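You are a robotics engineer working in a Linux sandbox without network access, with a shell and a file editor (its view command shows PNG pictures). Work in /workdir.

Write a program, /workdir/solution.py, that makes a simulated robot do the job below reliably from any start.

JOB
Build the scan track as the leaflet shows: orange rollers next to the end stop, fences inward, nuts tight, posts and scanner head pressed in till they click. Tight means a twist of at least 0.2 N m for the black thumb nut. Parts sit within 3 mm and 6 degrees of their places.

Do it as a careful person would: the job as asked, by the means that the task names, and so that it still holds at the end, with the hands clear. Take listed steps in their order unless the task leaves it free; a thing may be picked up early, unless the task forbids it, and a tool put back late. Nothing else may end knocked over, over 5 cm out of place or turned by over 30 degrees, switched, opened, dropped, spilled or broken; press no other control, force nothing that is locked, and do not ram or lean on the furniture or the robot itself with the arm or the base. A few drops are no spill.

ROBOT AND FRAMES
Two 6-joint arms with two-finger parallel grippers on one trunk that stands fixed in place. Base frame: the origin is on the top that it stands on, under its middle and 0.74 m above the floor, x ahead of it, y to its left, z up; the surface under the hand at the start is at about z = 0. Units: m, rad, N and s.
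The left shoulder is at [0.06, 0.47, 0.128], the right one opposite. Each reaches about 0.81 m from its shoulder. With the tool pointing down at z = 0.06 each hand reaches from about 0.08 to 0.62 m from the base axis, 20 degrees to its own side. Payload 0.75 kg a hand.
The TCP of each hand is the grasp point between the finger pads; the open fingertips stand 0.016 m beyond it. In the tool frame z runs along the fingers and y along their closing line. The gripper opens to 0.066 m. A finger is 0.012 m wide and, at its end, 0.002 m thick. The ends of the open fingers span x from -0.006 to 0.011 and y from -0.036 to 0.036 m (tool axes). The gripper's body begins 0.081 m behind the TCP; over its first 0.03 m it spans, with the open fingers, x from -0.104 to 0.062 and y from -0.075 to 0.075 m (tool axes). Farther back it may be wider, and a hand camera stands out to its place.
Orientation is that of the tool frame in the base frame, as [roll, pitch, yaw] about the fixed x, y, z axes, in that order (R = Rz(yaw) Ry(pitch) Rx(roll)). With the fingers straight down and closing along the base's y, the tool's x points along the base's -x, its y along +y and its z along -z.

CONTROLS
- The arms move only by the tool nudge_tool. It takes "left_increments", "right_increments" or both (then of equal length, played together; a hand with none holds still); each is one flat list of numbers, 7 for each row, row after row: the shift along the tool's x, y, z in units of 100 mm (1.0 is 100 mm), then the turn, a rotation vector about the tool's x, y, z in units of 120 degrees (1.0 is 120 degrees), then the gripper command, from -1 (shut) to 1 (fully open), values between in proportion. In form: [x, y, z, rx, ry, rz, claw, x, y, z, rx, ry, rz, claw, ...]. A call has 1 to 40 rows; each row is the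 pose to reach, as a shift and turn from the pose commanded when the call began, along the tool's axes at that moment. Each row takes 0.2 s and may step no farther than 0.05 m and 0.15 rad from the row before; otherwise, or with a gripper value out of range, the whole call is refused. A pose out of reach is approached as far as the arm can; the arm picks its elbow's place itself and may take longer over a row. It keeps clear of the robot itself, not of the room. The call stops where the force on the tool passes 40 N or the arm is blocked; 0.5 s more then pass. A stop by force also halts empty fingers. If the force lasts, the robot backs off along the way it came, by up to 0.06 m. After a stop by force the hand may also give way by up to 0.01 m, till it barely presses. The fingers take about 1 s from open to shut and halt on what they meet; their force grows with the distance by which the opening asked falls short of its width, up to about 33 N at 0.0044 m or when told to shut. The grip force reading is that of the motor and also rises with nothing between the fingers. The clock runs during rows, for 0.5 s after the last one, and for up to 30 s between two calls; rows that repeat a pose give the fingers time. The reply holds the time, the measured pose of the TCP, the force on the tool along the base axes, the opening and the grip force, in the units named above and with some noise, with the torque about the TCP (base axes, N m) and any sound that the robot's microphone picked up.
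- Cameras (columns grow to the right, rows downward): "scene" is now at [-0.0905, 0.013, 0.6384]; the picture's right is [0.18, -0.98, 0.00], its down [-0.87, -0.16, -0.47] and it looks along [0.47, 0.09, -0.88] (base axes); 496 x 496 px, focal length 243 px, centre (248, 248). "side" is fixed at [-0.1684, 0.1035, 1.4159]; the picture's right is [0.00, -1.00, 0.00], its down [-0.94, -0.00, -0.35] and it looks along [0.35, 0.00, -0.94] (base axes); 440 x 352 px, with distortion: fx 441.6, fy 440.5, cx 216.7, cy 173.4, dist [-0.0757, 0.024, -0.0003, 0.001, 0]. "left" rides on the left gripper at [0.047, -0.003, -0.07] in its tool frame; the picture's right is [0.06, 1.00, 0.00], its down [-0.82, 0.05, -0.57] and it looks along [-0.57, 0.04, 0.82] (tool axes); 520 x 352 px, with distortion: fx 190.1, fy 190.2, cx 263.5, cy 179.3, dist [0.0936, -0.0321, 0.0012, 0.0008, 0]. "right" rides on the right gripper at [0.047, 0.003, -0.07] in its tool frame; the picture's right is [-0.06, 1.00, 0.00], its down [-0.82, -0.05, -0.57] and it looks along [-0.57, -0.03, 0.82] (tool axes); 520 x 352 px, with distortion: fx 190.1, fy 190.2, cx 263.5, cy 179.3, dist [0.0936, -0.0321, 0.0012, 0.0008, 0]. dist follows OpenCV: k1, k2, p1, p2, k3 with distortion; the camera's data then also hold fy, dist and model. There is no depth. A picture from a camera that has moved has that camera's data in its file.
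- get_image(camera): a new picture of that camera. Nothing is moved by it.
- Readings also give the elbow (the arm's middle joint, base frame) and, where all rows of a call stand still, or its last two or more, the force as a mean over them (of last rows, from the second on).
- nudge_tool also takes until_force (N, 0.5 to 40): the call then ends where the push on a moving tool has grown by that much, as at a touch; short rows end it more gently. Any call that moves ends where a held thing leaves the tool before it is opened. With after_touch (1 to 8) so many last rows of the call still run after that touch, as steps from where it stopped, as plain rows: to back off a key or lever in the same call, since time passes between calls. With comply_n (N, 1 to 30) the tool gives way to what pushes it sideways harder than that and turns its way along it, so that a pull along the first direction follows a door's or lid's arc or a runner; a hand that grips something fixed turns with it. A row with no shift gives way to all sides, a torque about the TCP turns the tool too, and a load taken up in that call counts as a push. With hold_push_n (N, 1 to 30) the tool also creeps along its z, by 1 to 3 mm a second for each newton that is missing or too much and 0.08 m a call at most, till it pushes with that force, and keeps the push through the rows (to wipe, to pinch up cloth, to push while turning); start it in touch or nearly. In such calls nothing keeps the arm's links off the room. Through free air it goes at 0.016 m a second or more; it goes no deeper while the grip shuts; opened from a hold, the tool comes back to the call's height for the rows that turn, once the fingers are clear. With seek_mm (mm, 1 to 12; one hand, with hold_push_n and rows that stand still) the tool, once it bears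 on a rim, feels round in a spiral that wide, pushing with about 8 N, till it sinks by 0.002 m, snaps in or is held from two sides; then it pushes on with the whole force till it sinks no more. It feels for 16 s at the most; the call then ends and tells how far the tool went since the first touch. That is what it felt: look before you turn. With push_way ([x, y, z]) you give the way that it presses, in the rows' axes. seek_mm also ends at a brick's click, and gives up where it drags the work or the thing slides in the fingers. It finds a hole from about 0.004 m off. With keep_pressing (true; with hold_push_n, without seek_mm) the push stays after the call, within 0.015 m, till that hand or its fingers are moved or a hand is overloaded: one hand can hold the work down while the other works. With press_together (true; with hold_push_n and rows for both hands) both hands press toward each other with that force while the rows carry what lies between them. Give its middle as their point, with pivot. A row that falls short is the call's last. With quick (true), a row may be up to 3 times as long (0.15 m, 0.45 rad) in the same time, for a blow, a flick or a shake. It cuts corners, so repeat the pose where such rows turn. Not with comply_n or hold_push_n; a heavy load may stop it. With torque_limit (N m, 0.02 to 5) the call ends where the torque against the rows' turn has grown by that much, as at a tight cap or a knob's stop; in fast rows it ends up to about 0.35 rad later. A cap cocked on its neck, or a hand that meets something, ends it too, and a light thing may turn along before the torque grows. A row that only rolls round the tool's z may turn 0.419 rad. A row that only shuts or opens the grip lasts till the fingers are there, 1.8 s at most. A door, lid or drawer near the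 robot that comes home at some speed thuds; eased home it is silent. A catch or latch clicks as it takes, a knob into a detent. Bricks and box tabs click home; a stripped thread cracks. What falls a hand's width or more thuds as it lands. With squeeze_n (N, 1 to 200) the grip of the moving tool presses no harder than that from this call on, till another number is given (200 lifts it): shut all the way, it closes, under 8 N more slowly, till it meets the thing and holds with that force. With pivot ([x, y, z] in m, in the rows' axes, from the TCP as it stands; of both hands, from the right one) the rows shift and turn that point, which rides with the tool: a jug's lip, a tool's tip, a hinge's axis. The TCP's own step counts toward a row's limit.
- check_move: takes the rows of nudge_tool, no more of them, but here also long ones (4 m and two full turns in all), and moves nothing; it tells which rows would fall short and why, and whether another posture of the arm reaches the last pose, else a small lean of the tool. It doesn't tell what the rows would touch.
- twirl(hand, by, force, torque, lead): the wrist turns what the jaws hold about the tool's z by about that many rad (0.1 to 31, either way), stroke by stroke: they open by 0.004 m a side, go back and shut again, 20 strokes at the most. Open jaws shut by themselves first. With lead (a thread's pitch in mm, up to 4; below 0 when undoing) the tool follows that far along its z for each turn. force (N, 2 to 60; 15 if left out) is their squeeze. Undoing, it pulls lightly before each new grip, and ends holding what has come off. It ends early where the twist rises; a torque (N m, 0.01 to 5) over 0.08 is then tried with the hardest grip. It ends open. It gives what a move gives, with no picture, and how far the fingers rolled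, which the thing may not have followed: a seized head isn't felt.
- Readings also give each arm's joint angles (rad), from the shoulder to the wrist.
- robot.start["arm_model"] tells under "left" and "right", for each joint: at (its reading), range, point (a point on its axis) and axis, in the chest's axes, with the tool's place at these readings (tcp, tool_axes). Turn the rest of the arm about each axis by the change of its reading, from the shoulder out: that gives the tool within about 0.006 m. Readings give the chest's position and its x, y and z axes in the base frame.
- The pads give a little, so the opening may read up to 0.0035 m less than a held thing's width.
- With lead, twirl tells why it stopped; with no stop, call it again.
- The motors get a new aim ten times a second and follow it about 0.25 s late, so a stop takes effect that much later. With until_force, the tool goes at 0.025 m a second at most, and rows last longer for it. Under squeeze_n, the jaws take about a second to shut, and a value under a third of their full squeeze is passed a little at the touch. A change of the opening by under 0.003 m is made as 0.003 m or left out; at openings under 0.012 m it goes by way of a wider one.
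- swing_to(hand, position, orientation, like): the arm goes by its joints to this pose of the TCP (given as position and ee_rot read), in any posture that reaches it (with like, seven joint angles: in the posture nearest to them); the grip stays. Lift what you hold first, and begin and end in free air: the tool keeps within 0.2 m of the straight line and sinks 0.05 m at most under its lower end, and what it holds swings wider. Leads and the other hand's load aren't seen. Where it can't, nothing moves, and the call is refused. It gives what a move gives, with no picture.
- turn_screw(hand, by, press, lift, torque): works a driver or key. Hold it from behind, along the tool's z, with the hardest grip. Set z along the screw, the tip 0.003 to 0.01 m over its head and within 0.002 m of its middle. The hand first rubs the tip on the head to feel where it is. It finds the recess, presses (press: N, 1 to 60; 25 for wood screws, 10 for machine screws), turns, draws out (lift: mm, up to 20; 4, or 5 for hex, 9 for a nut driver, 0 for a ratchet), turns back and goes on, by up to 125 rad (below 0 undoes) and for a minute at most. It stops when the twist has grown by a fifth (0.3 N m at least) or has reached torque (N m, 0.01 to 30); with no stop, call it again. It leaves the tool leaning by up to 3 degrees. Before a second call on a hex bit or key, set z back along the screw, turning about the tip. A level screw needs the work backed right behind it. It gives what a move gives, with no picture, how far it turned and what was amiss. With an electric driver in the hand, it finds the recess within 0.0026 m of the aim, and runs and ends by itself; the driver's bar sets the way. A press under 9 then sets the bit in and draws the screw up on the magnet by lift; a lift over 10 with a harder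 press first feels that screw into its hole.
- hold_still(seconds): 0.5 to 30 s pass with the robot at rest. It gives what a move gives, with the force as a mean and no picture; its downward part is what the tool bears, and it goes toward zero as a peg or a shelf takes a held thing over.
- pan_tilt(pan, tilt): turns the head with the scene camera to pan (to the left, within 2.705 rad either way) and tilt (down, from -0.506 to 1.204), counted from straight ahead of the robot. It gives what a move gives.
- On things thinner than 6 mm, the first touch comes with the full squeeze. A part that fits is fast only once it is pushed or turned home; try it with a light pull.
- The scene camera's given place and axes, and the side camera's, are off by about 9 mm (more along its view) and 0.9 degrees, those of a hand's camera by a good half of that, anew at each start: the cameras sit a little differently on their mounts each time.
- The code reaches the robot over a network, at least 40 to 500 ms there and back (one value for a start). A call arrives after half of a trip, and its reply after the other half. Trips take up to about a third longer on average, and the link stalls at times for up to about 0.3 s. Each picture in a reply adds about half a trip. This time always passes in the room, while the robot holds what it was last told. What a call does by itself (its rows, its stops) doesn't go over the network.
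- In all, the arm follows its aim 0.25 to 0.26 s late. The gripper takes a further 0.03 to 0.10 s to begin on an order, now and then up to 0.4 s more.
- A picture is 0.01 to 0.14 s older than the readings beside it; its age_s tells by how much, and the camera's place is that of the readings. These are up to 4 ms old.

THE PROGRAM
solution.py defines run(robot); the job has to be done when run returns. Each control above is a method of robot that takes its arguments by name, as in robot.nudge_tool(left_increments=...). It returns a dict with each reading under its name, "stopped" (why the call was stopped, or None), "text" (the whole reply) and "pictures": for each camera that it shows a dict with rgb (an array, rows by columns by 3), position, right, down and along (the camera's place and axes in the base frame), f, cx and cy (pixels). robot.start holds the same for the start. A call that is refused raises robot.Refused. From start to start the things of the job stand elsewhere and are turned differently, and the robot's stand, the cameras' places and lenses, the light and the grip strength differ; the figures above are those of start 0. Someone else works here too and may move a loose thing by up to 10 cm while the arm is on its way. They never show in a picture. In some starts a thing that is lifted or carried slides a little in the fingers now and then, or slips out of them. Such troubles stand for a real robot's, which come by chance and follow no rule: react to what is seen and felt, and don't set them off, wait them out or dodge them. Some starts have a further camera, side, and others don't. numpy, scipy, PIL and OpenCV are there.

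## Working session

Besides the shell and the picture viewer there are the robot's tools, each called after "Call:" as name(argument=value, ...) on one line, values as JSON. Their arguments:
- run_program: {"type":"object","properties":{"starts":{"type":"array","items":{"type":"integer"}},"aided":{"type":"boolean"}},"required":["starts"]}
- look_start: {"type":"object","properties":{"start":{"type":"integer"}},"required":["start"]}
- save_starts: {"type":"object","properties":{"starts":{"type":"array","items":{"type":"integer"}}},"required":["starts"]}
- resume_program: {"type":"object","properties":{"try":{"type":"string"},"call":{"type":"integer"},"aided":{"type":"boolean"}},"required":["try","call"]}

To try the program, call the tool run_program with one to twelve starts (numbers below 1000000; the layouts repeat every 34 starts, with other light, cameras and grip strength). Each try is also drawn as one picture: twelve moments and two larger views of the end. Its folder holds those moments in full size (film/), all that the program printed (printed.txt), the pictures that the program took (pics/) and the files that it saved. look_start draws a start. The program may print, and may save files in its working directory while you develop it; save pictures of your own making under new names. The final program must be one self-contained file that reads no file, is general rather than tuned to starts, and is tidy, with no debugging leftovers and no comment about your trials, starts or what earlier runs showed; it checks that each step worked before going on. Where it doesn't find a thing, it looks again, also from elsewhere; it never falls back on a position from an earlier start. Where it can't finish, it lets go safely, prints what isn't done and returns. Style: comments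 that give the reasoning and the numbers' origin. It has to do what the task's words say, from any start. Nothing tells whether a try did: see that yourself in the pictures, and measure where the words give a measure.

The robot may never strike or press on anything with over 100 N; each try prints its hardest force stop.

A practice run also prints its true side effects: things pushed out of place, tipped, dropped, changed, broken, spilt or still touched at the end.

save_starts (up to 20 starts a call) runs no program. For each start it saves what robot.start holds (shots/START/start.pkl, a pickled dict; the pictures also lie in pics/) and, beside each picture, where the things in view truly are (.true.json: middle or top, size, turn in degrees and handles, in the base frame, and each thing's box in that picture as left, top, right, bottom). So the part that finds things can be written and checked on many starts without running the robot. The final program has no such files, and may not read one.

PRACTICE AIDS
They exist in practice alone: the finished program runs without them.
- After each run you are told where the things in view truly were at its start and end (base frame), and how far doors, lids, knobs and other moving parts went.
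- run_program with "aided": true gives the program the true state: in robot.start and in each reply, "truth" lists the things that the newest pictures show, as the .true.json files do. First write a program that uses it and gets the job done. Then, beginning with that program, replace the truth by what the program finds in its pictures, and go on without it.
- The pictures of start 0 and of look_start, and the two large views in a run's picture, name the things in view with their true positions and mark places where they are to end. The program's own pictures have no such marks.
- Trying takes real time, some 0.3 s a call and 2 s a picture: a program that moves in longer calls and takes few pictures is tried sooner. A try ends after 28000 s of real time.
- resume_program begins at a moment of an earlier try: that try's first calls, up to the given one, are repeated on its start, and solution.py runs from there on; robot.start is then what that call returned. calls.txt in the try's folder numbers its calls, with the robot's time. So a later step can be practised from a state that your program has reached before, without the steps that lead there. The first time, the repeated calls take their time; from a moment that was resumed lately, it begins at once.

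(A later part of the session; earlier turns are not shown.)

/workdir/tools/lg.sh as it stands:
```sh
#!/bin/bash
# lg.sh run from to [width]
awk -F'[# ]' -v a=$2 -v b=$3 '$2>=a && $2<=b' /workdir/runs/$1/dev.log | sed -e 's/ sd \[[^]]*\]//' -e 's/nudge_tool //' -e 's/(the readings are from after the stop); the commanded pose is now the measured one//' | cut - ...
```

Call:
run_program(starts=[35,65,87,4,7,12,14,24,27,30,32,33])

```text
start 35: the program ran to its end; ended at 2391 s after 1671 calls; force stops 0; side effects: none; picture: runs/018_start35/film.png
truly, at the start (base frame, m): track frame middle [0.227, 0.225, 0.03], turned -10.0 degrees; steel roller middle [0.278, 0.54, 0.024], turned -180.0 degrees; steel roller middle [0.368, 0.54, 0.024], turned 0.0 degrees; steel roller middle [0.416, 0.54, 0.024], turned -180.0 degrees; steel roller middle [0.506, 0.54, 0.024], turned 0.0 degrees; steel roller middle [0.554, 0.54, 0.024], turned -180.0 degrees; brake roller middle [0.322, 0.54, 0.024], turned 0.0 degrees; brake roller middle [0.46, 0.54, 0.024], turned 0.0 degrees; end stop middle [0.643, -0.113, 0.033], turned 63.0 degrees; guide rail middle [0.498, 0.202, 0.015], turned -93.0 degrees; guide rail middle [0.566, 0.255, 0.015], turned -90.0 degrees; arch beam middle [0.384, -0.1, 0.008], turned -90.0 degrees; black thumb nut middle [0.15, 0.008, 0.007], turned 91.0 degrees; black thumb nut middle [0.236, -0.045, 0.007], turned 53.0 degrees; black thumb nut middle [0.244, 0.035, 0.007], turned 98.0 degrees; black thumb nut middle [0.337, 0.025, 0.007], turned 93.0 degrees
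truly, at the end (base frame, m): track frame middle [0.227, 0.226, 0.03], turned -10.0 degrees; steel roller middle [0.26, 0.221, 0.038], turned 170.0 degrees; steel roller middle [0.212, 0.229, 0.038], turned -10.0 degrees; steel roller middle [0.165, 0.237, 0.038], turned 170.0 degrees; steel roller middle [0.07, 0.254, 0.038], turned -10.0 degrees; steel roller middle [0.117, 0.245, 0.038], turned 170.0 degrees; brake roller middle [0.354, 0.203, 0.038], turned -10.0 degrees; brake roller middle [0.307, 0.213, 0.038], turned -10.0 degrees; end stop middle [0.394, 0.196, 0.04], turned 170.0 degrees; guide rail middle [0.2, 0.153, 0.06], turned -10.0 degrees; guide rail middle [0.226, 0.303, 0.06], turned 170.0 degrees; arch beam middle [0.213, 0.227, 0.155], turned 80.0 degrees; black thumb nut middle [0.343, 0.283, 0.057], turned 2.0 degrees; black thumb nut middle [0.081, 0.174, 0.058], turned -143.0 degrees; black thumb nut middle [0.107, 0.324, 0.058], turned 171.0 degrees; black thumb nut middle [0.317, 0.133, 0.058], turned 100.0 degrees
a steel roller is not where it was; trying again
a steel roller is not where it was; trying again
the scan track is built

start 65: the program ran to its end; ended at 1862 s after 1077 calls; force stops 1, the hardest at 42 N; side effects: none; picture: runs/018_start65/film.png
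truly, at the start (base frame, m): track frame middle [0.355, 0.056, 0.03], turned -89.0 degrees; steel roller middle [0.278, 0.34, 0.024], turned -180.0 degrees; steel roller middle [0.368, 0.34, 0.024], turned 0.0 degrees; steel roller middle [0.416, 0.34, 0.024], turned -180.0 degrees; steel roller middle [0.506, 0.34, 0.024], turned 0.0 degrees; steel roller middle [0.554, 0.34, 0.024], turned -180.0 degrees; brake roller middle [0.322, 0.34, 0.024], turned 0.0 degrees; brake roller middle [0.46, 0.34, 0.024], turned 0.0 degrees; end stop middle [0.611, -0.301, 0.033], turned 6.0 degrees; guide rail middle [0.523, 0.071, 0.015], turned -91.0 degrees; guide rail middle [0.566, 0.055, 0.015], turned -90.0 degrees; arch beam middle [0.582, -0.441, 0.008], turned -174.0 degrees; black thumb nut middle [0.157, -0.079, 0.007], turned 81.0 degrees; black thumb nut middle [0.323, -0.165, 0.007], turned -51.0 degrees; black thumb nut middle [0.253, -0.247, 0.007], turned -20.0 degrees; black thumb nut middle [0.421, -0.191, 0.007], turned 76.0 degrees
truly, at the end (base frame, m): track frame middle [0.354, 0.056, 0.03], turned -89.0 degrees; steel roller middle [0.356, 0.023, 0.038], turned -89.0 degrees; steel roller middle [0.355, 0.071, 0.038], turned -89.0 degrees; steel roller middle [0.354, 0.12, 0.038], turned 91.0 degrees; steel roller middle [0.353, 0.168, 0.038], turned -89.0 degrees; steel roller middle [0.352, 0.215, 0.038], turned 91.0 degrees; brake roller middle [0.357, -0.073, 0.038], turned -89.0 degrees; brake roller middle [0.356, -0.025, 0.038], turned -89.0 degrees; end stop middle [0.358, -0.112, 0.04], turned -89.0 degrees; guide rail middle [0.278, 0.07, 0.06], turned -89.0 degrees; guide rail middle [0.431, 0.072, 0.06], turned 91.0 degrees; arch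 beam middle [0.354, 0.071, 0.155], turned 1.0 degrees; black thumb nut middle [0.428, 0.193, 0.058], turned -172.0 degrees; black thumb nut middle [0.432, -0.047, 0.057], turned -19.0 degrees; black thumb nut middle [0.276, 0.19, 0.058], turned 89.0 degrees; black thumb nut middle [0.28, -0.05, 0.058], turned 163.0 degrees
the hand does not come to rest around a nut; trying again
the fingers missed the nut; trying again
the scanner head did not click; trying again
the scanner head did not click; trying again
the scanner head did not click; trying again
the scanner head did not click; trying again
the scanner head did not click; trying again
the scanner head did not click; trying again
stopped: the scanner head did not click. Not done: scanner head

start 87: the program ran to its end; ended at 1588 s after 914 calls; force stops 3, the hardest at 51 N; side effects: none; picture: runs/018_start87/film.png
truly, at the start (base frame, m): track frame middle [0.197, 0.223, 0.03], turned 13.0 degrees; steel roller middle [0.228, 0.49, 0.024], turned 180.0 degrees; steel roller middle [0.318, 0.49, 0.024], turned 0.0 degrees; steel roller middle [0.366, 0.49, 0.024], turned 180.0 degrees; steel roller middle [0.456, 0.49, 0.024], turned 0.0 degrees; steel roller middle [0.504, 0.49, 0.024], turned 180.0 degrees; brake roller middle [0.272, 0.49, 0.024], turned 0.0 degrees; brake roller middle [0.41, 0.49, 0.024], turned 0.0 degrees; end stop middle [0.56, -0.127, 0.033], turned 31.0 degrees; guide rail middle [0.464, 0.208, 0.015], turned -91.0 degrees; guide rail middle [0.516, 0.205, 0.015], turned -90.0 degrees; arch beam middle [0.359, -0.107, 0.008], turned -94.0 degrees; black thumb nut middle [0.199, -0.055, 0.007], turned 9.0 degrees; black thumb nut middle [0.098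, -0.056, 0.007], turned -180.0 degrees; black thumb nut middle [0.293, -0.027, 0.007], turned -31.0 degrees; black thumb nut middle [0.289, -0.175, 0.007], turned -31.0 degrees
truly, at the end (base frame, m): track frame middle [0.196, 0.225, 0.03], turned 13.0 degrees; steel roller middle [0.229, 0.232, 0.038], turned -167.0 degrees; steel roller middle [0.182, 0.222, 0.038], turned -167.0 degrees; steel roller middle [0.135, 0.211, 0.038], turned 13.0 degrees; steel roller middle [0.088, 0.199, 0.038], turned -167.0 degrees; steel roller middle [0.041, 0.188, 0.038], turned 13.0 degrees; brake roller middle [0.275, 0.242, 0.038], turned -167.0 degrees; brake roller middle [0.321, 0.254, 0.038], turned -167.0 degrees; end stop middle [0.361, 0.263, 0.04], turned -167.0 degrees; guide rail middle [0.164, 0.294, 0.06], turned -167.0 degrees; guide rail middle [0.2, 0.147, 0.06], turned 13.0 degrees; arch beam middle [0.182, 0.221, 0.155], turned 103.0 degrees; black thumb nut middle [0.316, 0.175, 0.058], turned -78.0 degrees; black thumb nut middle [0.047, 0.268, 0.058], turned -171.0 degrees; black thumb nut middle [0.281, 0.323, 0.058], turned -150.0 degrees; black thumb nut middle [0.082, 0.12, 0.058], turned 41.0 degrees
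the left arm was stopped on its way: stopped in row 2 (left hand): the force on the tool passed its limit at 51 N (the readings are from after the stop); the commanded pose is now the measured one; trying again
the scan track is built

start 4: the program ran to its end; ended at 1569 s after 927 calls; force stops 0; side effects: none; picture: runs/018_start4/film.png
truly, at the start (base frame, m): track frame middle [0.358, -0.012, 0.03], turned -89.0 degrees; steel roller middle [0.278, 0.29, 0.024], turned 180.0 degrees; steel roller middle [0.368, 0.29, 0.024], turned 0.0 degrees; steel roller middle [0.416, 0.29, 0.024], turned 180.0 degrees; steel roller middle [0.506, 0.29, 0.024], turned 0.0 degrees; steel roller middle [0.554, 0.29, 0.024], turned 180.0 degrees; brake roller middle [0.322, 0.29, 0.024], turned 0.0 degrees; brake roller middle [0.46, 0.29, 0.024], turned 0.0 degrees; end stop middle [0.547, -0.315, 0.033], turned 172.0 degrees; guide rail middle [0.521, -0.019, 0.015], turned -91.0 degrees; guide rail middle [0.566, 0.005, 0.015], turned -90.0 degrees; arch beam middle [0.451, -0.472, 0.008], turned -9.0 degrees; black thumb nut middle [0.157, -0.149, 0.007], turned 22.0 degrees; black thumb nut middle [0.166, -0.259, 0.007], turned 58.0 degrees; black thumb nut middle [0.355, -0.235, 0.007], turned -77.0 degrees; black thumb nut middle [0.227, -0.365, 0.007], turned -131.0 degrees
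truly, at the end (base frame, m): track frame middle [0.357, -0.012, 0.03], turned -89.0 degrees; steel roller middle [0.356, 0.147, 0.038], turned -89.0 degrees; steel roller middle [0.356, 0.052, 0.038], turned 91.0 degrees; steel roller middle [0.358, 0.003, 0.038], turned -89.0 degrees; steel roller middle [0.356, 0.099, 0.038], turned 91.0 degrees; steel roller middle [0.358, -0.045, 0.038], turned -89.0 degrees; brake roller middle [0.358, -0.093, 0.038], turned 91.0 degrees; brake roller middle [0.357, -0.141, 0.038], turned -89.0 degrees; end stop middle [0.359, -0.18, 0.04], turned 91.0 degrees; guide rail middle [0.28, 0.003, 0.06], turned -89.0 degrees; guide rail middle [0.432, 0.005, 0.06], turned 91.0 degrees; arch beam middle [0.356, 0.002, 0.155], turned 1.0 degrees; black thumb nut middle [0.282, -0.118, 0.058], turned -124.0 degrees; black thumb nut middle [0.431, 0.124, 0.058], turned 149.0 degrees; black thumb nut middle [0.434, -0.116, 0.058], turned -17.0 degrees; black thumb nut middle [0.279, 0.122, 0.058], turned 11.0 degrees
a post is not where it was; trying again
a post is not where it was; trying again
the scanner head did not click; trying again
the scan track is built

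start 7: the program ran to its end; ended at 1886 s after 1089 calls; force stops 0; side effects: none; picture: runs/018_start7/film.png
truly, at the start (base frame, m): track frame middle [0.333, 0.011, 0.03], turned -92.0 degrees; steel roller middle [0.278, 0.29, 0.024], turned 180.0 degrees; steel roller middle [0.368, 0.29, 0.024], turned 0.0 degrees; steel roller middle [0.416, 0.29, 0.024], turned 180.0 degrees; steel roller middle [0.506, 0.29, 0.024], turned 0.0 degrees; steel roller middle [0.554, 0.29, 0.024], turned 180.0 degrees; brake roller middle [0.322, 0.29, 0.024], turned 0.0 degrees; brake roller middle [0.46, 0.29, 0.024], turned 0.0 degrees; end stop middle [0.594, -0.391, 0.033], turned 17.0 degrees; guide rail middle [0.499, 0.014, 0.015], turned -94.0 degrees; guide rail middle [0.552, -0.001, 0.015], turned -90.0 degrees; arch beam middle [0.403, -0.39, 0.008], turned -96.0 degrees; black thumb nut middle [0.109, -0.146, 0.007], turned 18.0 degrees; black thumb nut middle [0.112, -0.323, 0.007], turned -17.0 degrees; black thumb nut middle [0.343, -0.219, 0.007], turned -132.0 degrees; black thumb nut middle [0.21, -0.257, 0.007], turned -153.0 degrees
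truly, at the end (base frame, m): track frame middle [0.334, 0.011, 0.03], turned -92.0 degrees; steel roller middle [0.334, -0.022, 0.038], turned -92.0 degrees; steel roller middle [0.334, 0.026, 0.038], turned 88.0 degrees; steel roller middle [0.335, 0.075, 0.038], turned -92.0 degrees; steel roller middle [0.338, 0.122, 0.038], turned -92.0 degrees; steel roller middle [0.339, 0.171, 0.038], turned 88.0 degrees; brake roller middle [0.331, -0.118, 0.038], turned -92.0 degrees; brake roller middle [0.332, -0.07, 0.038], turned -92.0 degrees; end stop middle [0.329, -0.157, 0.04], turned 88.0 degrees; guide rail middle [0.259, 0.028, 0.06], turned -92.0 degrees; guide rail middle [0.411, 0.023, 0.06], turned 88.0 degrees; arch beam middle [0.335, 0.027, 0.155], turned 179.0 degrees; black thumb nut middle [0.262, 0.149, 0.058], turned 94.0 degrees; black thumb nut middle [0.255, -0.091, 0.058], turned 118.0 degrees; black thumb nut middle [0.414, 0.144, 0.058], turned -121.0 degrees; black thumb nut middle [0.407, -0.096, 0.058], turned -56.0 degrees
a nut is not where it was; trying again
a scanner head is not where it was; trying again
a scanner head was not found; trying again
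a scanner head was not found; trying again
a scanner head was not found; trying again
a scanner head was not found; trying again
a scanner head was not found; trying again
stopped: a scanner head was not found. Not done: scanner head

start 12: the program ran to its end; ended at 1222 s after 747 calls; force stops 1, the hardest at 40 N; side effects: none; picture: runs/018_start12/film.png
truly, at the start (base frame, m): track frame middle [0.23, 0.007, 0.03], turned -94.0 degrees; steel roller middle [0.178, 0.29, 0.024], turned -180.0 degrees; steel roller middle [0.268, 0.29, 0.024], turned 0.0 degrees; steel roller middle [0.316, 0.29, 0.024], turned -180.0 degrees; steel roller middle [0.406, 0.29, 0.024], turned 0.0 degrees; steel roller middle [0.454, 0.29, 0.024], turned -180.0 degrees; brake roller middle [0.222, 0.29, 0.024], turned 0.0 degrees; brake roller middle [0.36, 0.29, 0.024], turned 0.0 degrees; end stop middle [0.502, -0.331, 0.033], turned -3.0 degrees; guide rail middle [0.412, 0.001, 0.015], turned -93.0 degrees; guide rail middle [0.466, 0.005, 0.015], turned -90.0 degrees; arch beam middle [0.294, -0.394, 0.008], turned -95.0 degrees; black thumb nut middle [0.025, -0.204, 0.007], turned -66.0 degrees; black thumb nut middle [-0.002, -0.32, 0.007], turned 159.0 degrees; black thumb nut middle [0.199, -0.291, 0.007], turned 73.0 degrees; black thumb nut middle [0.175, -0.369, 0.007], turned 19.0 degrees
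truly, at the end (base frame, m): track frame middle [0.23, 0.007, 0.03], turned -94.0 degrees; steel roller middle [0.227, -0.026, 0.038], turned -94.0 degrees; steel roller middle [0.238, 0.117, 0.038], turned 86.0 degrees; steel roller middle [0.235, 0.069, 0.038], turned -94.0 degrees; steel roller middle [0.241, 0.165, 0.038], turned 85.0 degrees; steel roller middle [0.232, 0.021, 0.038], turned -94.0 degrees; brake roller middle [0.225, -0.074, 0.038], turned 86.0 degrees; brake roller middle [0.22, -0.122, 0.038], turned -95.0 degrees; end stop middle [0.217, -0.162, 0.04], turned 86.0 degrees; guide rail middle [0.154, 0.027, 0.06], turned -94.0 degrees; guide rail middle [0.306, 0.017, 0.06], turned 86.0 degrees; arch beam middle [0.294, -0.394, 0.008], turned -95.0 degrees; black thumb nut middle [0.316, 0.135, 0.058], turned -60.0 degrees; black thumb nut middle [0.297, -0.104, 0.058], turned -132.0 degrees; black thumb nut middle [0.164, 0.147, 0.058], turned 131.0 degrees; black thumb nut middle [0.175, -0.369, 0.007], turned 19.0 degrees
the right hand met something: stopped in row 2 (right hand): the force on the tool passed its limit at 40 N (the readings are from after the stop); the commanded pose is now the measured one; trying again
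the right hand met something: out of reach; trying again
the right hand met something: out of reach; trying again
the right hand met something: out of reach; trying again
the right hand met something: out of reach; trying again
the right hand met something: out of reach; trying again
the right hand met something: out of reach; trying again
the right hand met something: out of reach; trying again
stopped: the right hand met something: out of reach. Not done: nut, post, post, beam, scanner head

start 14: the program ran to its end; ended at 1431 s after 889 calls; force stops 0; side effects: none; picture: runs/018_start14/film.png
truly, at the start (base frame, m): track frame middle [0.346, -0.039, 0.03], turned -92.0 degrees; steel roller middle [0.278, 0.24, 0.024], turned 180.0 degrees; steel roller middle [0.368, 0.24, 0.024], turned 0.0 degrees; steel roller middle [0.416, 0.24, 0.024], turned 180.0 degrees; steel roller middle [0.506, 0.24, 0.024], turned 0.0 degrees; steel roller middle [0.554, 0.24, 0.024], turned 180.0 degrees; brake roller middle [0.322, 0.24, 0.024], turned 0.0 degrees; brake roller middle [0.46, 0.24, 0.024], turned 0.0 degrees; end stop middle [0.586, -0.369, 0.033], turned -38.0 degrees; guide rail middle [0.525, -0.024, 0.015], turned -89.0 degrees; guide rail middle [0.566, -0.045, 0.015], turned -90.0 degrees; arch beam middle [0.362, -0.533, 0.008], turned -1.0 degrees; black thumb nut middle [0.07, -0.134, 0.007], turned 27.0 degrees; black thumb nut middle [0.201, -0.371, 0.007], turned -36.0 degrees; black thumb nut middle [0.335, -0.283, 0.007], turned 62.0 degrees; black thumb nut middle [0.217, -0.272, 0.007], turned 153.0 degrees
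truly, at the end (base frame, m): track frame middle [0.346, -0.039, 0.03], turned -92.0 degrees; steel roller middle [0.352, 0.119, 0.038], turned -92.0 degrees; steel roller middle [0.349, 0.071, 0.038], turned 88.0 degrees; steel roller middle [0.348, 0.023, 0.038], turned -92.0 degrees; steel roller middle [0.345, -0.025, 0.038], turned 88.0 degrees; steel roller middle [0.345, -0.072, 0.038], turned -92.0 degrees; brake roller middle [0.343, -0.12, 0.038], turned -92.0 degrees; brake roller middle [0.342, -0.169, 0.038], turned -92.0 degrees; end stop middle [0.341, -0.208, 0.04], turned -92.0 degrees; guide rail middle [0.271, -0.021, 0.06], turned -92.0 degrees; guide rail middle [0.423, -0.026, 0.06], turned 88.0 degrees; arch beam middle [0.346, -0.024, 0.155], turned -2.0 degrees; black thumb nut middle [0.419, -0.147, 0.058], turned 149.0 degrees; black thumb nut middle [0.426, 0.093, 0.058], turned 25.0 degrees; black thumb nut middle [0.274, 0.098, 0.058], turned 21.0 degrees; black thumb nut middle [0.267, -0.142, 0.057], turned -165.0 degrees
the scanner head did not click; trying again
the scan track is built

start 24: the program ran to its end; ended at 1677 s after 977 calls; force stops 0; side effects: none; picture: runs/018_start24/film.png
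truly, at the start (base frame, m): track frame middle [0.349, 0.151, 0.03], turned -93.0 degrees; steel roller middle [0.278, 0.44, 0.024], turned 180.0 degrees; steel roller middle [0.368, 0.44, 0.024], turned 0.0 degrees; steel roller middle [0.416, 0.44, 0.024], turned 180.0 degrees; steel roller middle [0.506, 0.44, 0.024], turned 0.0 degrees; steel roller middle [0.554, 0.44, 0.024], turned 180.0 degrees; brake roller middle [0.322, 0.44, 0.024], turned 0.0 degrees; brake roller middle [0.46, 0.44, 0.024], turned 0.0 degrees; end stop middle [0.629, -0.15, 0.033], turned -119.0 degrees; guide rail middle [0.526, 0.184, 0.015], turned -90.0 degrees; guide rail middle [0.566, 0.155, 0.015], turned -90.0 degrees; arch beam middle [0.537, -0.344, 0.008], turned 8.0 degrees; black thumb nut middle [0.182, -0.094, 0.007], turned 164.0 degrees; black thumb nut middle [0.124, -0.204, 0.007], turned 16.0 degrees; black thumb nut middle [0.303, -0.087, 0.007], turned 90.0 degrees; black thumb nut middle [0.326, -0.17, 0.007], turned -101.0 degrees
truly, at the end (base frame, m): track frame middle [0.348, 0.152, 0.03], turned -92.0 degrees; steel roller middle [0.351, 0.214, 0.038], turned -92.0 degrees; steel roller middle [0.354, 0.31, 0.038], turned 88.0 degrees; steel roller middle [0.352, 0.262, 0.038], turned -92.0 degrees; steel roller middle [0.345, 0.119, 0.038], turned 88.0 degrees; steel roller middle [0.348, 0.167, 0.038], turned -92.0 degrees; brake roller middle [0.345, 0.07, 0.038], turned 88.0 degrees; brake roller middle [0.342, 0.022, 0.038], turned 87.0 degrees; end stop middle [0.341, -0.017, 0.04], turned -92.0 degrees; guide rail middle [0.273, 0.169, 0.06], turned -92.0 degrees; guide rail middle [0.424, 0.163, 0.06], turned 88.0 degrees; arch beam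 middle [0.349, 0.167, 0.155], turned 178.0 degrees; black thumb nut middle [0.429, 0.283, 0.058], turned 68.0 degrees; black thumb nut middle [0.419, 0.044, 0.057], turned -51.0 degrees; black thumb nut middle [0.268, 0.05, 0.058], turned -115.0 degrees; black thumb nut middle [0.277, 0.289, 0.058], turned -5.0 degrees
the right arm was stopped on its way: stopped in row 31 (right hand): the held thing left the tool; the commanded pose is now the measured one; trying again
the scan track is built

start 27: the program ran to its end; ended at 2163 s after 1214 calls; force stops 2, the hardest at 48 N; side effects: none; picture: runs/018_start27/film.png
truly, at the start (base frame, m): track frame middle [0.354, -0.043, 0.03], turned -89.0 degrees; steel roller middle [0.278, 0.24, 0.024], turned 180.0 degrees; steel roller middle [0.368, 0.24, 0.024], turned 0.0 degrees; steel roller middle [0.416, 0.24, 0.024], turned 180.0 degrees; steel roller middle [0.506, 0.24, 0.024], turned 0.0 degrees; steel roller middle [0.554, 0.24, 0.024], turned 180.0 degrees; brake roller middle [0.322, 0.24, 0.024], turned 0.0 degrees; brake roller middle [0.46, 0.24, 0.024], turned 0.0 degrees; end stop middle [0.589, -0.438, 0.033], turned 165.0 degrees; guide rail middle [0.515, -0.028, 0.015], turned -91.0 degrees; guide rail middle [0.562, -0.037, 0.015], turned -91.0 degrees; arch beam middle [0.409, -0.432, 0.008], turned -93.0 degrees; black thumb nut middle [0.177, -0.212, 0.007], turned -136.0 degrees; black thumb nut middle [0.274, -0.345, 0.007], turned -180.0 degrees; black thumb nut middle [0.267, -0.266, 0.007], turned 73.0 degrees; black thumb nut middle [0.341, -0.374, 0.007], turned -22.0 degrees
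truly, at the end (base frame, m): track frame middle [0.355, -0.043, 0.03], turned -89.0 degrees; steel roller middle [0.353, 0.02, 0.038], turned -89.0 degrees; steel roller middle [0.352, 0.068, 0.038], turned 91.0 degrees; steel roller middle [0.351, 0.116, 0.038], turned -89.0 degrees; steel roller middle [0.355, -0.028, 0.038], turned 91.0 degrees; steel roller middle [0.355, -0.076, 0.038], turned -89.0 degrees; brake roller middle [0.358, -0.124, 0.038], turned -89.0 degrees; brake roller middle [0.358, -0.172, 0.038], turned -89.0 degrees; end stop middle [0.36, -0.212, 0.04], turned -89.0 degrees; guide rail middle [0.279, -0.03, 0.06], turned -89.0 degrees; guide rail middle [0.431, -0.026, 0.06], turned 91.0 degrees; arch beam middle [0.356, -0.027, 0.155], turned -179.0 degrees; black thumb nut middle [0.276, 0.09, 0.058], turned -14.0 degrees; black thumb nut middle [0.433, -0.146, 0.058], turned 59.0 degrees; black thumb nut middle [0.428, 0.093, 0.058], turned 99.0 degrees; black thumb nut middle [0.281, -0.15, 0.058], turned 8.0 degrees
the right arm was stopped on its way: stopped in row 4 (right hand): the held thing left the tool; the commanded pose is now the measured one; trying again
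the post is not seen in the fingers; trying again
the scanner head could not be lifted: stopped in row 3 (right hand): the force on the tool passed its limit at 48 N (the readings are from after the stop); the commanded pose is now the measured one; trying again
a scanner head was not found; trying again
a scanner head was not found; trying again
a scanner head was not found; trying again
a scanner head was not found; trying again
a scanner head was not found; trying again
stopped: a scanner head was not found. Not done: scanner head

start 30: the program ran to its end; ended at 1705 s after 951 calls; force stops 4, the hardest at 60 N; side effects: none; picture: runs/018_start30/film.png
truly, at the start (base frame, m): track frame middle [0.339, 0.049, 0.03], turned -92.0 degrees; steel roller middle [0.278, 0.34, 0.024], turned -180.0 degrees; steel roller middle [0.368, 0.34, 0.024], turned 0.0 degrees; steel roller middle [0.416, 0.34, 0.024], turned -180.0 degrees; steel roller middle [0.506, 0.34, 0.024], turned 0.0 degrees; steel roller middle [0.554, 0.34, 0.024], turned -180.0 degrees; brake roller middle [0.322, 0.34, 0.024], turned 0.0 degrees; brake roller middle [0.46, 0.34, 0.024], turned 0.0 degrees; end stop middle [0.639, -0.268, 0.033], turned 97.0 degrees; guide rail middle [0.522, 0.02, 0.015], turned -91.0 degrees; guide rail middle [0.566, 0.055, 0.015], turned -90.0 degrees; arch beam middle [0.377, -0.29, 0.008], turned -94.0 degrees; black thumb nut middle [0.163, -0.182, 0.007], turned 29.0 degrees; black thumb nut middle [0.197, -0.243, 0.007], turned 120.0 degrees; black thumb nut middle [0.275, -0.219, 0.007], turned -40.0 degrees; black thumb nut middle [0.303, -0.32, 0.007], turned 27.0 degrees
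truly, at the end (base frame, m): track frame middle [0.339, 0.049, 0.03], turned -92.0 degrees; steel roller middle [0.339, 0.016, 0.038], turned -92.0 degrees; steel roller middle [0.344, 0.16, 0.038], turned 88.0 degrees; steel roller middle [0.345, 0.208, 0.038], turned -92.0 degrees; steel roller middle [0.341, 0.112, 0.038], turned 88.0 degrees; steel roller middle [0.34, 0.063, 0.038], turned -92.0 degrees; brake roller middle [0.336, -0.032, 0.038], turned 88.0 degrees; brake roller middle [0.334, -0.08, 0.038], turned 88.0 degrees; end stop middle [0.332, -0.12, 0.04], turned 88.0 degrees; guide rail middle [0.263, 0.066, 0.06], turned -92.0 degrees; guide rail middle [0.416, 0.061, 0.06], turned 88.0 degrees; arch beam middle [0.34, 0.063, 0.155], turned -2.0 degrees; black thumb nut middle [0.42, 0.181, 0.058], turned 143.0 degrees; black thumb nut middle [0.259, -0.053, 0.058], turned -53.0 degrees; black thumb nut middle [0.411, -0.059, 0.058], turned -160.0 degrees; black thumb nut middle [0.268, 0.187, 0.058], turned 172.0 degrees
the scanner head could not be lifted: stopped in row 4 (right hand): the force on the tool passed its limit at 54 N (the readings are from after the stop); the commanded pose is now the measured one; trying again
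the scanner head did not click; trying again
the scan track is built

start 32: the program ran to its end; ended at 2121 s after 1148 calls; force stops 0; side effects: none; picture: runs/018_start32/film.png
truly, at the start (base frame, m): track frame middle [0.35, -0.06, 0.03], turned -90.0 degrees; steel roller middle [0.278, 0.24, 0.024], turned 180.0 degrees; steel roller middle [0.368, 0.24, 0.024], turned 0.0 degrees; steel roller middle [0.416, 0.24, 0.024], turned 180.0 degrees; steel roller middle [0.506, 0.24, 0.024], turned 0.0 degrees; steel roller middle [0.554, 0.24, 0.024], turned 180.0 degrees; brake roller middle [0.322, 0.24, 0.024], turned 0.0 degrees; brake roller middle [0.46, 0.24, 0.024], turned 0.0 degrees; end stop middle [0.682, -0.402, 0.033], turned -29.0 degrees; guide rail middle [0.51, -0.083, 0.015], turned -91.0 degrees; guide rail middle [0.559, -0.024, 0.015], turned -90.0 degrees; arch beam middle [0.399, -0.384, 0.008], turned -86.0 degrees; black thumb nut middle [0.179, -0.181, 0.007], turned -78.0 degrees; black thumb nut middle [0.243, -0.29, 0.007], turned 9.0 degrees; black thumb nut middle [0.298, -0.344, 0.007], turned 110.0 degrees; black thumb nut middle [0.192, -0.361, 0.007], turned -57.0 degrees
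truly, at the end (base frame, m): track frame middle [0.349, -0.06, 0.03], turned -90.0 degrees; steel roller middle [0.35, -0.092, 0.038], turned -90.0 degrees; steel roller middle [0.35, -0.045, 0.038], turned 90.0 degrees; steel roller middle [0.349, 0.003, 0.038], turned -90.0 degrees; steel roller middle [0.35, 0.051, 0.038], turned 90.0 degrees; steel roller middle [0.35, 0.099, 0.038], turned -90.0 degrees; brake roller middle [0.35, -0.141, 0.038], turned -90.0 degrees; brake roller middle [0.35, -0.189, 0.038], turned -90.0 degrees; end stop middle [0.349, -0.228, 0.04], turned -90.0 degrees; guide rail middle [0.273, -0.044, 0.06], turned -90.0 degrees; guide rail middle [0.426, -0.045, 0.06], turned 90.0 degrees; arch beam middle [0.35, -0.044, 0.155], turned 0.0 degrees; black thumb nut middle [0.274, 0.075, 0.057], turned 36.0 degrees; black thumb nut middle [0.426, 0.075, 0.058], turned 88.0 degrees; black thumb nut middle [0.273, -0.165, 0.058], turned 6.0 degrees; black thumb nut middle [0.425, -0.165, 0.057], turned 68.0 degrees
a scanner head is not where it was; trying again
a scanner head was not found; trying again
a scanner head was not found; trying again
a scanner head was not found; trying again
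a scanner head was not found; trying again
a scanner head was not found; trying again
stopped: a scanner head was not found. Not done: scanner head

start 33: the program ran to its end; ended at 1575 s after 944 calls; force stops 0; side effects: none; picture: runs/018_start33/film.png
truly, at the start (base frame, m): track frame middle [0.312, 0.104, 0.03], turned -86.0 degrees; steel roller middle [0.278, 0.39, 0.024], turned -180.0 degrees; steel roller middle [0.368, 0.39, 0.024], turned 0.0 degrees; steel roller middle [0.416, 0.39, 0.024], turned -180.0 degrees; steel roller middle [0.506, 0.39, 0.024], turned 0.0 degrees; steel roller middle [0.554, 0.39, 0.024], turned -180.0 degrees; brake roller middle [0.322, 0.39, 0.024], turned 0.0 degrees; brake roller middle [0.46, 0.39, 0.024], turned 0.0 degrees; end stop middle [0.598, -0.253, 0.033], turned 10.0 degrees; guide rail middle [0.496, 0.122, 0.015], turned -83.0 degrees; guide rail middle [0.564, 0.119, 0.015], turned -89.0 degrees; arch beam middle [0.387, -0.227, 0.008], turned -85.0 degrees; black thumb nut middle [0.216, -0.133, 0.007], turned -117.0 degrees; black thumb nut middle [0.142, -0.174, 0.007], turned -73.0 degrees; black thumb nut middle [0.27, -0.156, 0.007], turned 116.0 degrees; black thumb nut middle [0.237, -0.22, 0.007], turned -68.0 degrees
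truly, at the end (base frame, m): track frame middle [0.309, 0.104, 0.03], turned -87.0 degrees; steel roller middle [0.312, 0.071, 0.038], turned 93.0 degrees; steel roller middle [0.306, 0.166, 0.038], turned -87.0 degrees; steel roller middle [0.308, 0.118, 0.038], turned 93.0 degrees; steel roller middle [0.303, 0.214, 0.038], turned -87.0 degrees; steel roller middle [0.3, 0.262, 0.038], turned 93.0 degrees; brake roller middle [0.317, -0.025, 0.038], turned -87.0 degrees; brake roller middle [0.315, 0.024, 0.038], turned -87.0 degrees; end stop middle [0.319, -0.064, 0.04], turned 93.0 degrees; guide rail middle [0.233, 0.115, 0.06], turned -87.0 degrees; guide rail middle [0.383, 0.122, 0.06], turned 93.0 degrees; arch beam middle [0.309, 0.119, 0.155], turned 3.0 degrees; black thumb nut middle [0.391, 0.003, 0.058], turned 119.0 degrees; black thumb nut middle [0.239, -0.005, 0.058], turned 156.0 degrees; black thumb nut middle [0.225, 0.234, 0.058], turned -135.0 degrees; black thumb nut middle [0.377, 0.243, 0.058], turned -6.0 degrees
the hand does not come to rest around a nut; trying again
a scanner head is not where it was; trying again
the scan track is built
```

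```bash
cd /workdir
for s in 35 65 87 4 7 12 14 24 27 30 32 33; do echo "== $s"; grep -E "TROUBLE|STOPPED|REFUSED|heard" runs/018_start$s/dev.log | grep -v "torque\|twist" | cut -c1-170 | head -24; done
```

```text
== 35
#72 TROUBLE a steel roller is not where it was
#76 TROUBLE a steel roller is not where it was
#1549 TEXT nudge_tool heard: snap
#1597 TEXT nudge_tool heard: snap
#1666 TEXT nudge_tool heard: snap
== 65
#400 STOPPED nudge_tool stopped in row 2 (left hand): the held thing left the tool; the commanded pose is now the measured one
#407 TROUBLE the hand does not come to rest around a nut
#470 TROUBLE the fingers missed the nut
#805 TEXT nudge_tool heard: snap
#856 TEXT nudge_tool heard: snap
#950 TROUBLE the scanner head did not click
#951 TEXT nudge_tool heard: snap
#971 TROUBLE the scanner head did not click
#991 TROUBLE the scanner head did not click
#1009 TROUBLE the scanner head did not click
#1033 TROUBLE the scanner head did not click
#1053 TROUBLE the scanner head did not click
#1071 STOPPED nudge_tool stopped in row 3 (left hand): the force on the tool passed its limit at 42 N (the readings are from after the stop); the commanded pose is now th
#1071 TROUBLE the scanner head did not click
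== 87
#748 TEXT nudge_tool heard: snap
#797 TEXT nudge_tool heard: snap
#843 STOPPED nudge_tool stopped in row 2 (left hand): the force on the tool passed its limit at 51 N (the readings are from after the stop); the commanded pose is now the
#843 TROUBLE the left arm was stopped on its way: stopped in row 2 (left hand): the force on the tool passed its limit at 51 N (the readings are from after the stop); the
#846 STOPPED nudge_tool stopped in row 3 (left hand): the force on the tool passed its limit at 41 N (the readings are from after the stop); the commanded pose is now the
#846 TROUBLE setting down the left arm was stopped on its way: stopped in row 3 (left hand): the force on the tool passed its limit at 41 N (the readings are from after t
#852 STOPPED nudge_tool stopped in row 3 (left hand): the force on the tool passed its limit at 40 N (the readings are from after the stop); the commanded pose is now the
#852 TROUBLE setting down the left hand met something: stopped in row 3 (left hand): the force on the tool passed its limit at 40 N (the readings are from after the stop)
#909 TEXT nudge_tool heard: snap
== 4
#718 TROUBLE a post is not where it was
#764 TEXT nudge_tool heard: snap
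#771 TROUBLE a post is not where it was
#816 TEXT nudge_tool heard: snap
#904 TROUBLE the scanner head did not click
#922 TEXT nudge_tool heard: snap
== 7
#346 TROUBLE a nut is not where it was
#604 STOPPED nudge_tool stopped in row 2 (right hand): the held thing left the tool; the commanded pose is now the measured one
#786 TEXT nudge_tool heard: snap
#841 TEXT nudge_tool heard: snap
#884 TROUBLE a scanner head is not where it was
#917 TROUBLE a scanner head was not found
#951 TROUBLE a scanner head was not found
#985 TROUBLE a scanner head was not found
#1019 TROUBLE a scanner head was not found
#1053 TROUBLE a scanner head was not found
#1088 TROUBLE a scanner head was not found
== 12
#557 STOPPED nudge_tool stopped in row 2 (right hand): the force on the tool passed its limit at 40 N (the readings are from after the stop); the commanded pose is now th
#557 TROUBLE the right hand met something: stopped in row 2 (right hand): the force on the tool passed its limit at 40 N (the readings are from after the stop); the comma
#578 TROUBLE the right hand met something: out of reach
#672 TROUBLE the right hand met something: out of reach
#683 TROUBLE the right hand met something: out of reach
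#694 TROUBLE the right hand met something: out of reach
#706 TROUBLE the right hand met something: out of reach
#717 TROUBLE the right hand met something: out of reach
#730 TROUBLE the right hand met something: out of reach
#741 TROUBLE the right hand met something: out of reach
== 14
#748 TEXT nudge_tool heard: snap
#792 TEXT nudge_tool heard: snap
#863 TROUBLE the scanner head did not click
#884 TEXT nudge_tool heard: snap
== 24
#753 TEXT nudge_tool heard: snap
#799 TEXT nudge_tool heard: snap
#814 STOPPED nudge_tool stopped in row 31 (right hand): the held thing left the tool; the commanded pose is now the measured one
#814 TEXT nudge_tool heard: thud
#814 TROUBLE the right arm was stopped on its way: stopped in row 31 (right hand): the held thing left the tool; the commanded pose is now the measured one
#972 TEXT nudge_tool heard: snap
== 27
#616 STOPPED nudge_tool stopped in row 4 (right hand): the held thing left the tool; the commanded pose is now the measured one
#616 TROUBLE the right arm was stopped on its way: stopped in row 4 (right hand): the held thing left the tool; the commanded pose is now the measured one
#829 TEXT nudge_tool heard: snap
#858 TROUBLE the post is not seen in the fingers
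#877 TROUBLE setting down the post is not seen in the fingers
#961 TEXT nudge_tool heard: snap
#1000 STOPPED nudge_tool stopped in row 3 (right hand): the force on the tool passed its limit at 48 N (the readings are from after the stop); the commanded pose is now t
#1000 TROUBLE the scanner head could not be lifted: stopped in row 3 (right hand): the force on the tool passed its limit at 48 N (the readings are from after the stop); 
#1001 STOPPED nudge_tool stopped in row 3 (right hand): the force on the tool passed its limit at 48 N (the readings are from after the stop); the commanded pose is now t
#1003 STOPPED nudge_tool stopped in row 14 (right hand): the held thing left the tool; the commanded pose is now the measured one
#1003 TROUBLE setting down the right arm was stopped on its way: stopped in row 14 (right hand): the held thing left the tool; the commanded pose is now the measured one
#1041 TROUBLE a scanner head was not found
#1076 TROUBLE a scanner head was not found
#1111 TROUBLE a scanner head was not found
#1145 TROUBLE a scanner head was not found
#1179 TROUBLE a scanner head was not found
#1213 TROUBLE a scanner head was not found
== 30
#748 TEXT nudge_tool heard: snap
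#797 TEXT nudge_tool heard: snap
#865 STOPPED nudge_tool stopped in row 4 (right hand): the force on the tool passed its limit at 54 N (the readings are from after the stop); the commanded pose is now th
#865 TROUBLE the scanner head could not be lifted: stopped in row 4 (right hand): the force on the tool passed its limit at 54 N (the readings are from after the stop); t
#866 STOPPED nudge_tool stopped in row 3 (right hand): the force on the tool passed its limit at 56 N (the readings are from after the stop); the commanded pose is now th
#868 STOPPED nudge_tool stopped in row 3 (right hand): the force on the tool passed its limit at 60 N (the readings are from after the stop); the commanded pose is now th
#868 TROUBLE setting down the right arm was stopped on its way: stopped in row 3 (right hand): the force on the tool passed its limit at 60 N (the readings are from after
#869 STOPPED nudge_tool stopped in row 3 (right hand): the force on the tool passed its limit at 48 N (the readings are from after the stop); the commanded pose is now th
#928 TROUBLE the scanner head did not click
#946 TEXT nudge_tool heard: snap
== 32
#581 STOPPED nudge_tool stopped in row 2 (left hand): the held thing left the tool; the commanded pose is now the measured one
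#601 STOPPED nudge_tool stopped in row 2 (left hand): the held thing left the tool; the commanded pose is now the measured one
#621 STOPPED nudge_tool stopped in row 2 (left hand): the held thing left the tool; the commanded pose is now the measured one
#859 TEXT nudge_tool heard: snap
#906 TEXT nudge_tool heard: snap
#940 TROUBLE a scanner head is not where it was
#973 TROUBLE a scanner head was not found
#1009 TROUBLE a scanner head was not found
#1043 TROUBLE a scanner head was not found
#1077 TROUBLE a scanner head was not found
#1113 TROUBLE a scanner head was not found
#1147 TROUBLE a scanner head was not found
== 33
#615 TROUBLE the hand does not come to rest around a nut
#784 TEXT nudge_tool heard: snap
#839 TEXT nudge_tool heard: snap
#895 TROUBLE a scanner head is not where it was
#939 TEXT nudge_tool heard: snap
```

```bash
cd /workdir && tools/lg.sh 018_start7 876 900 220; echo; tools/lg.sh 018_start32 934 955 220; echo; tools/lg.sh 018_start33 888 910 220
```

```text
#876   down -8.0 [-0.9   0.85  0.3 ] [-3.2  0.  13.2]
#877   fit frame (334.4 8.8 4.8|yaw -92.4 tilt 0.2) moved [-0.1 -0.0 0.1|0.0 0.0 0.0] score 0.49 [0.61 0.49 0.59] col 0.10
#877   fit beam (336.0 24.4 147.3|yaw 177.8 tilt 0.8) moved [-0.0 0.1 0.1|0.4 0.4 -0.1] score 0.53 [0.53 0.62 0.41] col 0.36
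#877   misfit 1.0 2.3
#882   fit frame (334.7 8.5 4.6|yaw -92.4 tilt 0.2) moved [0.4 0.3 -0.1|-0.0 -0.0 -0.0] score 0.44 [0.44 0.46 0.49] col 0.06
#882   fit beam (335.9 24.2 146.9|yaw -2.1 tilt 0.1) moved [0.2 0.6 0.3|0.0 -0.3 0.3] score 0.57 [0.64 0.57 0.64] col 0.57
#882   misfit 1.1 0.8
#882 RESULT beam [0.2 0.6 0.3|0.0 -0.3 0.3]
#882 CHECKPOINT scanner head real 2033 s
#882 PLAN scanner head right cost 2.5 final True (465.8 -334.8 38.8|yaw -90.8 tilt 164.7) (335.1 22.6 181.4|yaw -122.4 tilt 165.1)
#884   fit stand (466.4 -333.9 -0.2|yaw -0.7 tilt 0.2) moved [0.7 -0.5 -0.2|-0.1 -0.0 0.1] score 0.52 [0.52 0.56 0.57] col 0.58
#884   fit scanner head (466.8 -348.5 18.0|yaw -0.7 tilt 0.3) moved [0.6 -14.6 -1.7|-0.0 0.0 0.0] score 0.12 [0.17 0.12 0.12] col 0.00
#884   fit scanner head (467.2 -343.4 9.3|yaw -0.8 tilt 2.4) moved [0.9 -9.5 -10.5|1.8 -1.6 -0.0] score 0.22 [0.24 0.22 0.25] col 0.00
#884 TROUBLE a scanner head is not where it was
#886   fit scanner head (468.3 -335.1 20.0|yaw -0.7 tilt 2.7) moved [1.9 -1.1 0.2|0.4 2.4 -0.0] score 0.19 [0.34 0.19 0.27] col 0.00
#886   detect scanner head 1
#888   fit scanner head (465.0 -330.1 20.3|yaw -0.7 tilt 1.1) moved [-1.5 3.8 0.5|-1.2 0.2 0.0] score 0.20 [0.26 0.2  0.27] col 0.00
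#888   detect scanner head 1
#890   fit scanner head (464.1 -333.1 19.5|yaw -0.7 tilt 1.1) moved [-2.4 0.8 -0.3|-0.6 -1.2 0.0] score 0.21 [0.3  0.21 0.28] col 0.00
#890   detect scanner head 1
#893   detect scanner head 1
#895   detect scanner head 1
#897   detect scanner head 1
#899   detect scanner head 1
#900   detect scanner head 1

#938   fit frame (352.7 -62.5 5.2|yaw -90.8 tilt 0.2) moved [-0.1 0.0 -0.1|-0.0 -0.0 -0.0] score 0.38 [0.38 0.49 0.44] col 0.18
#938   fit beam (353.8 -47.3 146.8|yaw -0.6 tilt 0.1) moved [0.3 0.3 -0.4|-0.1 -0.2 0.3] score 0.53 [0.53 0.61 0.54] col 0.64
#938   misfit 0.8 -0.1
#938 RESULT beam [0.3 0.3 -0.4|-0.1 -0.2 0.3]
#938 CHECKPOINT scanner head real 2207 s
#938 PLAN scanner head right cost 0.5 final True (469.6 -383.6 39.2|yaw 89.5 tilt 175.0) (353.3 -47.9 182.2|yaw -120.8 tilt 175.1)
#940   fit stand (469.6 -384.9 0.1|yaw -0.7 tilt 0.0) moved [0.0 -0.9 -0.2|-0.0 0.0 -0.2] score 0.59 [0.59 0.72 0.66] col 0.58
#940   fit scanner head (471.1 -373.6 18.6|yaw -0.7 tilt 0.0) moved [1.3 11.3 -1.4|0.0 -0.0 -0.0] score 0.15 [0.21 0.15 0.17] col 0.00
#940   fit scanner head (471.3 -376.6 13.4|yaw -0.6 tilt 2.3) moved [1.5 8.3 -6.7|-1.9 -1.4 0.0] score 0.23 [0.28 0.23 0.25] col 0.00
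#940 TROUBLE a scanner head is not where it was
#942   fit scanner head (471.2 -380.9 19.8|yaw -0.7 tilt 3.3) moved [1.5 4.0 -0.2|-2.3 2.4 -0.0] score 0.22 [0.37 0.22 0.28] col 0.00
#942   detect scanner head 1
#944   fit scanner head (470.9 -384.8 21.1|yaw -0.7 tilt 0.5) moved [1.2 0.1 1.0|-0.1 0.4 -0.0] score 0.19 [0.35 0.19 0.29] col 0.00
#944   detect scanner head 1
#946   fit scanner head (466.8 -386.1 19.3|yaw -0.7 tilt 0.7) moved [-2.8 -1.3 -0.7|0.6 -0.3 0.0] score 0.26 [0.34 0.26 0.28] col 0.00
#946   detect scanner head 1
#949   detect scanner head 1
#951   detect scanner head 1
#953   detect scanner head 1
#955   detect scanner head 1

#892   fit frame (308.6 103.8 4.7|yaw -86.7 tilt 0.2) moved [0.7 0.0 -0.1|0.0 -0.0 0.2] score 0.30 [0.43 0.3  0.42] col 0.10
#892   fit beam (308.7 120.2 147.0|yaw 3.2 tilt 0.4) moved [0.6 0.5 0.3|0.0 0.2 0.0] score 0.39 [0.39 0.48 0.45] col 0.53
#892   fit beam (308.6 120.4 147.4|yaw 3.2 tilt 1.1) moved [0.4 0.7 0.7|1.0 0.4 0.0] score 0.40 [0.4  0.48 0.47] col 0.54
#892   misfit 0.8 0.6
#892 RESULT beam [0.6 0.5 0.3|0.0 0.2 0.0]
#892 CHECKPOINT scanner head real 1994 s
#892 PLAN scanner head right cost 9.2 final True (470.0 -232.5 38.0|yaw -75.1 tilt 145.2) (306.4 117.6 180.8|yaw -131.9 tilt 145.2)
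#895   fit stand (469.2 -229.7 -0.5|yaw -0.1 tilt 0.1) moved [-0.1 0.1 -0.4|0.2 0.1 0.1] score 0.47 [0.47 0.66 0.68] col 0.56
#895   fit scanner head (470.9 -221.7 19.8|yaw -0.1 tilt 0.1) moved [1.6 8.1 0.3|-0.0 0.1 -0.0] score 0.11 [0.19 0.11 0.13] col 0.05
#895   fit scanner head (470.8 -224.1 22.6|yaw -0.3 tilt 6.5) moved [1.6 5.7 3.1|-4.0 5.2 -0.0] score 0.15 [0.18 0.15 0.14] col 0.06
#895 TROUBLE a scanner head is not where it was
#897   fit scanner head (469.9 -231.8 22.1|yaw -0.1 tilt 1.0) moved [0.6 -2.1 2.7|0.9 -0.1 -0.0] score 0.18 [0.3  0.18 0.27] col 0.00
#897   detect scanner head 1 (513.5 -230.2 15.0|yaw 91.8 tilt 0.4) 0.49
#897 PLAN scanner head right cost 8.6 final True (510.6 -229.6 33.1|yaw 166.7 tilt 144.7) (306.4 117.6 180.8|yaw -131.9 tilt 145.2)
#899   fit scanner head (514.6 -230.0 14.3|yaw 91.8 tilt 0.5) moved [0.2 -1.1 -0.7|-0.1 -0.0 -0.0] score 0.47 [0.47 0.49 0.54] col 0.92
#902   fit scanner head (514.5 -229.9 14.8|yaw 91.8 tilt 0.5) moved [0.2 0.1 0.4|-0.0 0.1 -0.0] score 0.39 [0.39 0.39 0.39] col 0.86
#902   fit scanner head (514.5 -229.9 14.9|yaw 92.4 tilt 1.0) moved [0.1 0.1 0.6|-0.5 0.3 0.6] score 0.38 [0.38 0.4  0.42] col 0.86
#904   pick 24 [-0.06  0.2  -1.04] [1.2 1.  2.4]
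#905   pick 10 [-0.18  0.59 -1.16] [-1.7 -2.5  1.2]
#906   pick 0 [ 0.48 -0.14 -1.82] [-2.6 -1.9  1.4]
#907   closed 40.3 33.3 [-0.8 0.7 1.8|-0.0 -0.3 -0.1] [-1.83 -1.36  0.89]
#908   lifted 40.3 [-0.5  0.6 -3.2]
#910   fit frame (309.4 104.2 4.8|yaw -87.0 tilt 0.2) moved [0.4 0.8 0.0|-0.0 0.0 -0.1] score 0.46 [0.51 0.46 0.54] col 0.15
#910   fit beam (309.5 120.4 146.6|yaw 3.1 tilt 0.1) moved [0.5 1.0 -0.1|0.0 -0.3 0.1] score 0.47 [0.53 0.47 0.44] col 0.34
#910   fit scanner head (299.9 119.2 188.6|yaw 49.0 tilt 1.4) moved [-1.5 0.6 2.2|-0.2 -0.5 0.0] score 0.46 [0.52 0.46 0.37] col 0.50
#910   fit scanner head (299.9 119.1 188.7|yaw 49.1 tilt 1.3) moved [-1.5 0.6 2.3|-0.4 -0.8 0.1] score 0.47 [0.52 0.47 0.36] col 0.50
```

```bash
cd /workdir && cat tools/raw.py tools/dbg.py; ls runs/018_start7/dbg | grep -E "^08[89]" ; ls runs/018_start32/dbg | grep -E "^09[345]"
```

```text
# raw.py cols scale run/n:x0:y0:x1:y1 ... -> view/a.png (brightened raw crops with pixel ticks)
import sys,pickle,cv2,numpy as np
cols,sc=int(sys.argv[1]),int(sys.argv[2]); req=[]
for a in sys.argv[3:]:
    n,*box=a.split(':')
    if '/' in n: run,n=n.split('/')
    req.append((run,int(n),[int(b) for b in box] or [0,0,9999,9999]))
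D={}
for run in {r[0] for r in req}:
    want={r[1] for r in req if r[0]==run}; f=open(f'/workdir/runs/{run}/log.pkl','rb')
    for n in range(max(want)+1):
        name,kw,r=pickle.load(f)
        if n in want: D[run,n]=cv2.imdecode(r['pictures'][kw['camera']]['rgb'],1)[...,::-1]
ims=[]
for run,n,(x0,y0,x1,y1) in req:
    im=D[run,n][y0:y1,x0:x1].astype(float); im=np.clip(255*(im/np.percentile(im,99.5))**.7,0,255).astype(np.uint8)
    im=cv2.resize(im,None,fx=sc,fy=sc,interpolation=cv2.INTER_CUBIC); cv2.putText(im,str(n),(3,16),0,.6,(0,255,255),2); ims.append(im)
h=max(i.shape[0] for i in ims);w=max(i.shape[1] for i in ims)
ims=[np.pad(i,((0,h-i.shape[0]),(0,w-i.shape[1]),(0,0))) for i in ims]
while len(ims)%cols: ims.append(np.zeros_like(ims[0]))
cv2.imwrite('/workdir/view/a.png',np.vstack([np.hstack(ims[i:i+cols]) for i in range(0,len(ims),cols)]))
import cv2,glob,sys,numpy as np
# dbg.py run cols scale name...
run,cols,sc=sys.argv[1],int(sys.argv[2]),float(sys.argv[3])
ims=[]
for n in sys.argv[4:]:
    box=None
    if ':' in n: n,*box=n.split(':'); box=[2*int(b) for b in box]
    r=run
    if '/' in n: r,n=n.split('/')
    f=sorted(glob.glob(f'/workdir/runs/{r}/dbg/*{n}*'))[0]; im=cv2.imread(f)
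    if box: im=im[box[1]:box[3],box[0]:box[2]]
    ims.append(cv2.resize(im,None,fx=sc,fy=sc,interpolation=cv2.INTER_AREA if sc<1 else cv2.INTER_CUBIC))
h=max(i.shape[0] for i in ims);w=max(i.shape[1] for i in ims)
ims=[np.pad(i,((0,h-i.shape[0]),(0,w-i.shape[1]),(0,0))) for i in ims]
while len(ims)%cols: ims.append(np.zeros_like(ims[0]))
cv2.imwrite('/workdir/view/a.png',np.vstack([np.hstack(ims[i:i+cols]) for i in range(0,len(ims),cols)]))
0882_beam_0.jpg
0882_frame_0.jpg
0884_head_0.jpg
0884_head_1.jpg
0884_stand_0.jpg
0886_head_0.jpg
0888_head_0.jpg
0890_head_0.jpg
0933_beam_0.jpg
0933_frame_0.jpg
0938_beam_0.jpg
0938_frame_0.jpg
0940_head_0.jpg
0940_head_1.jpg
0940_stand_0.jpg
0942_head_0.jpg
0944_head_0.jpg
0946_head_0.jpg
```

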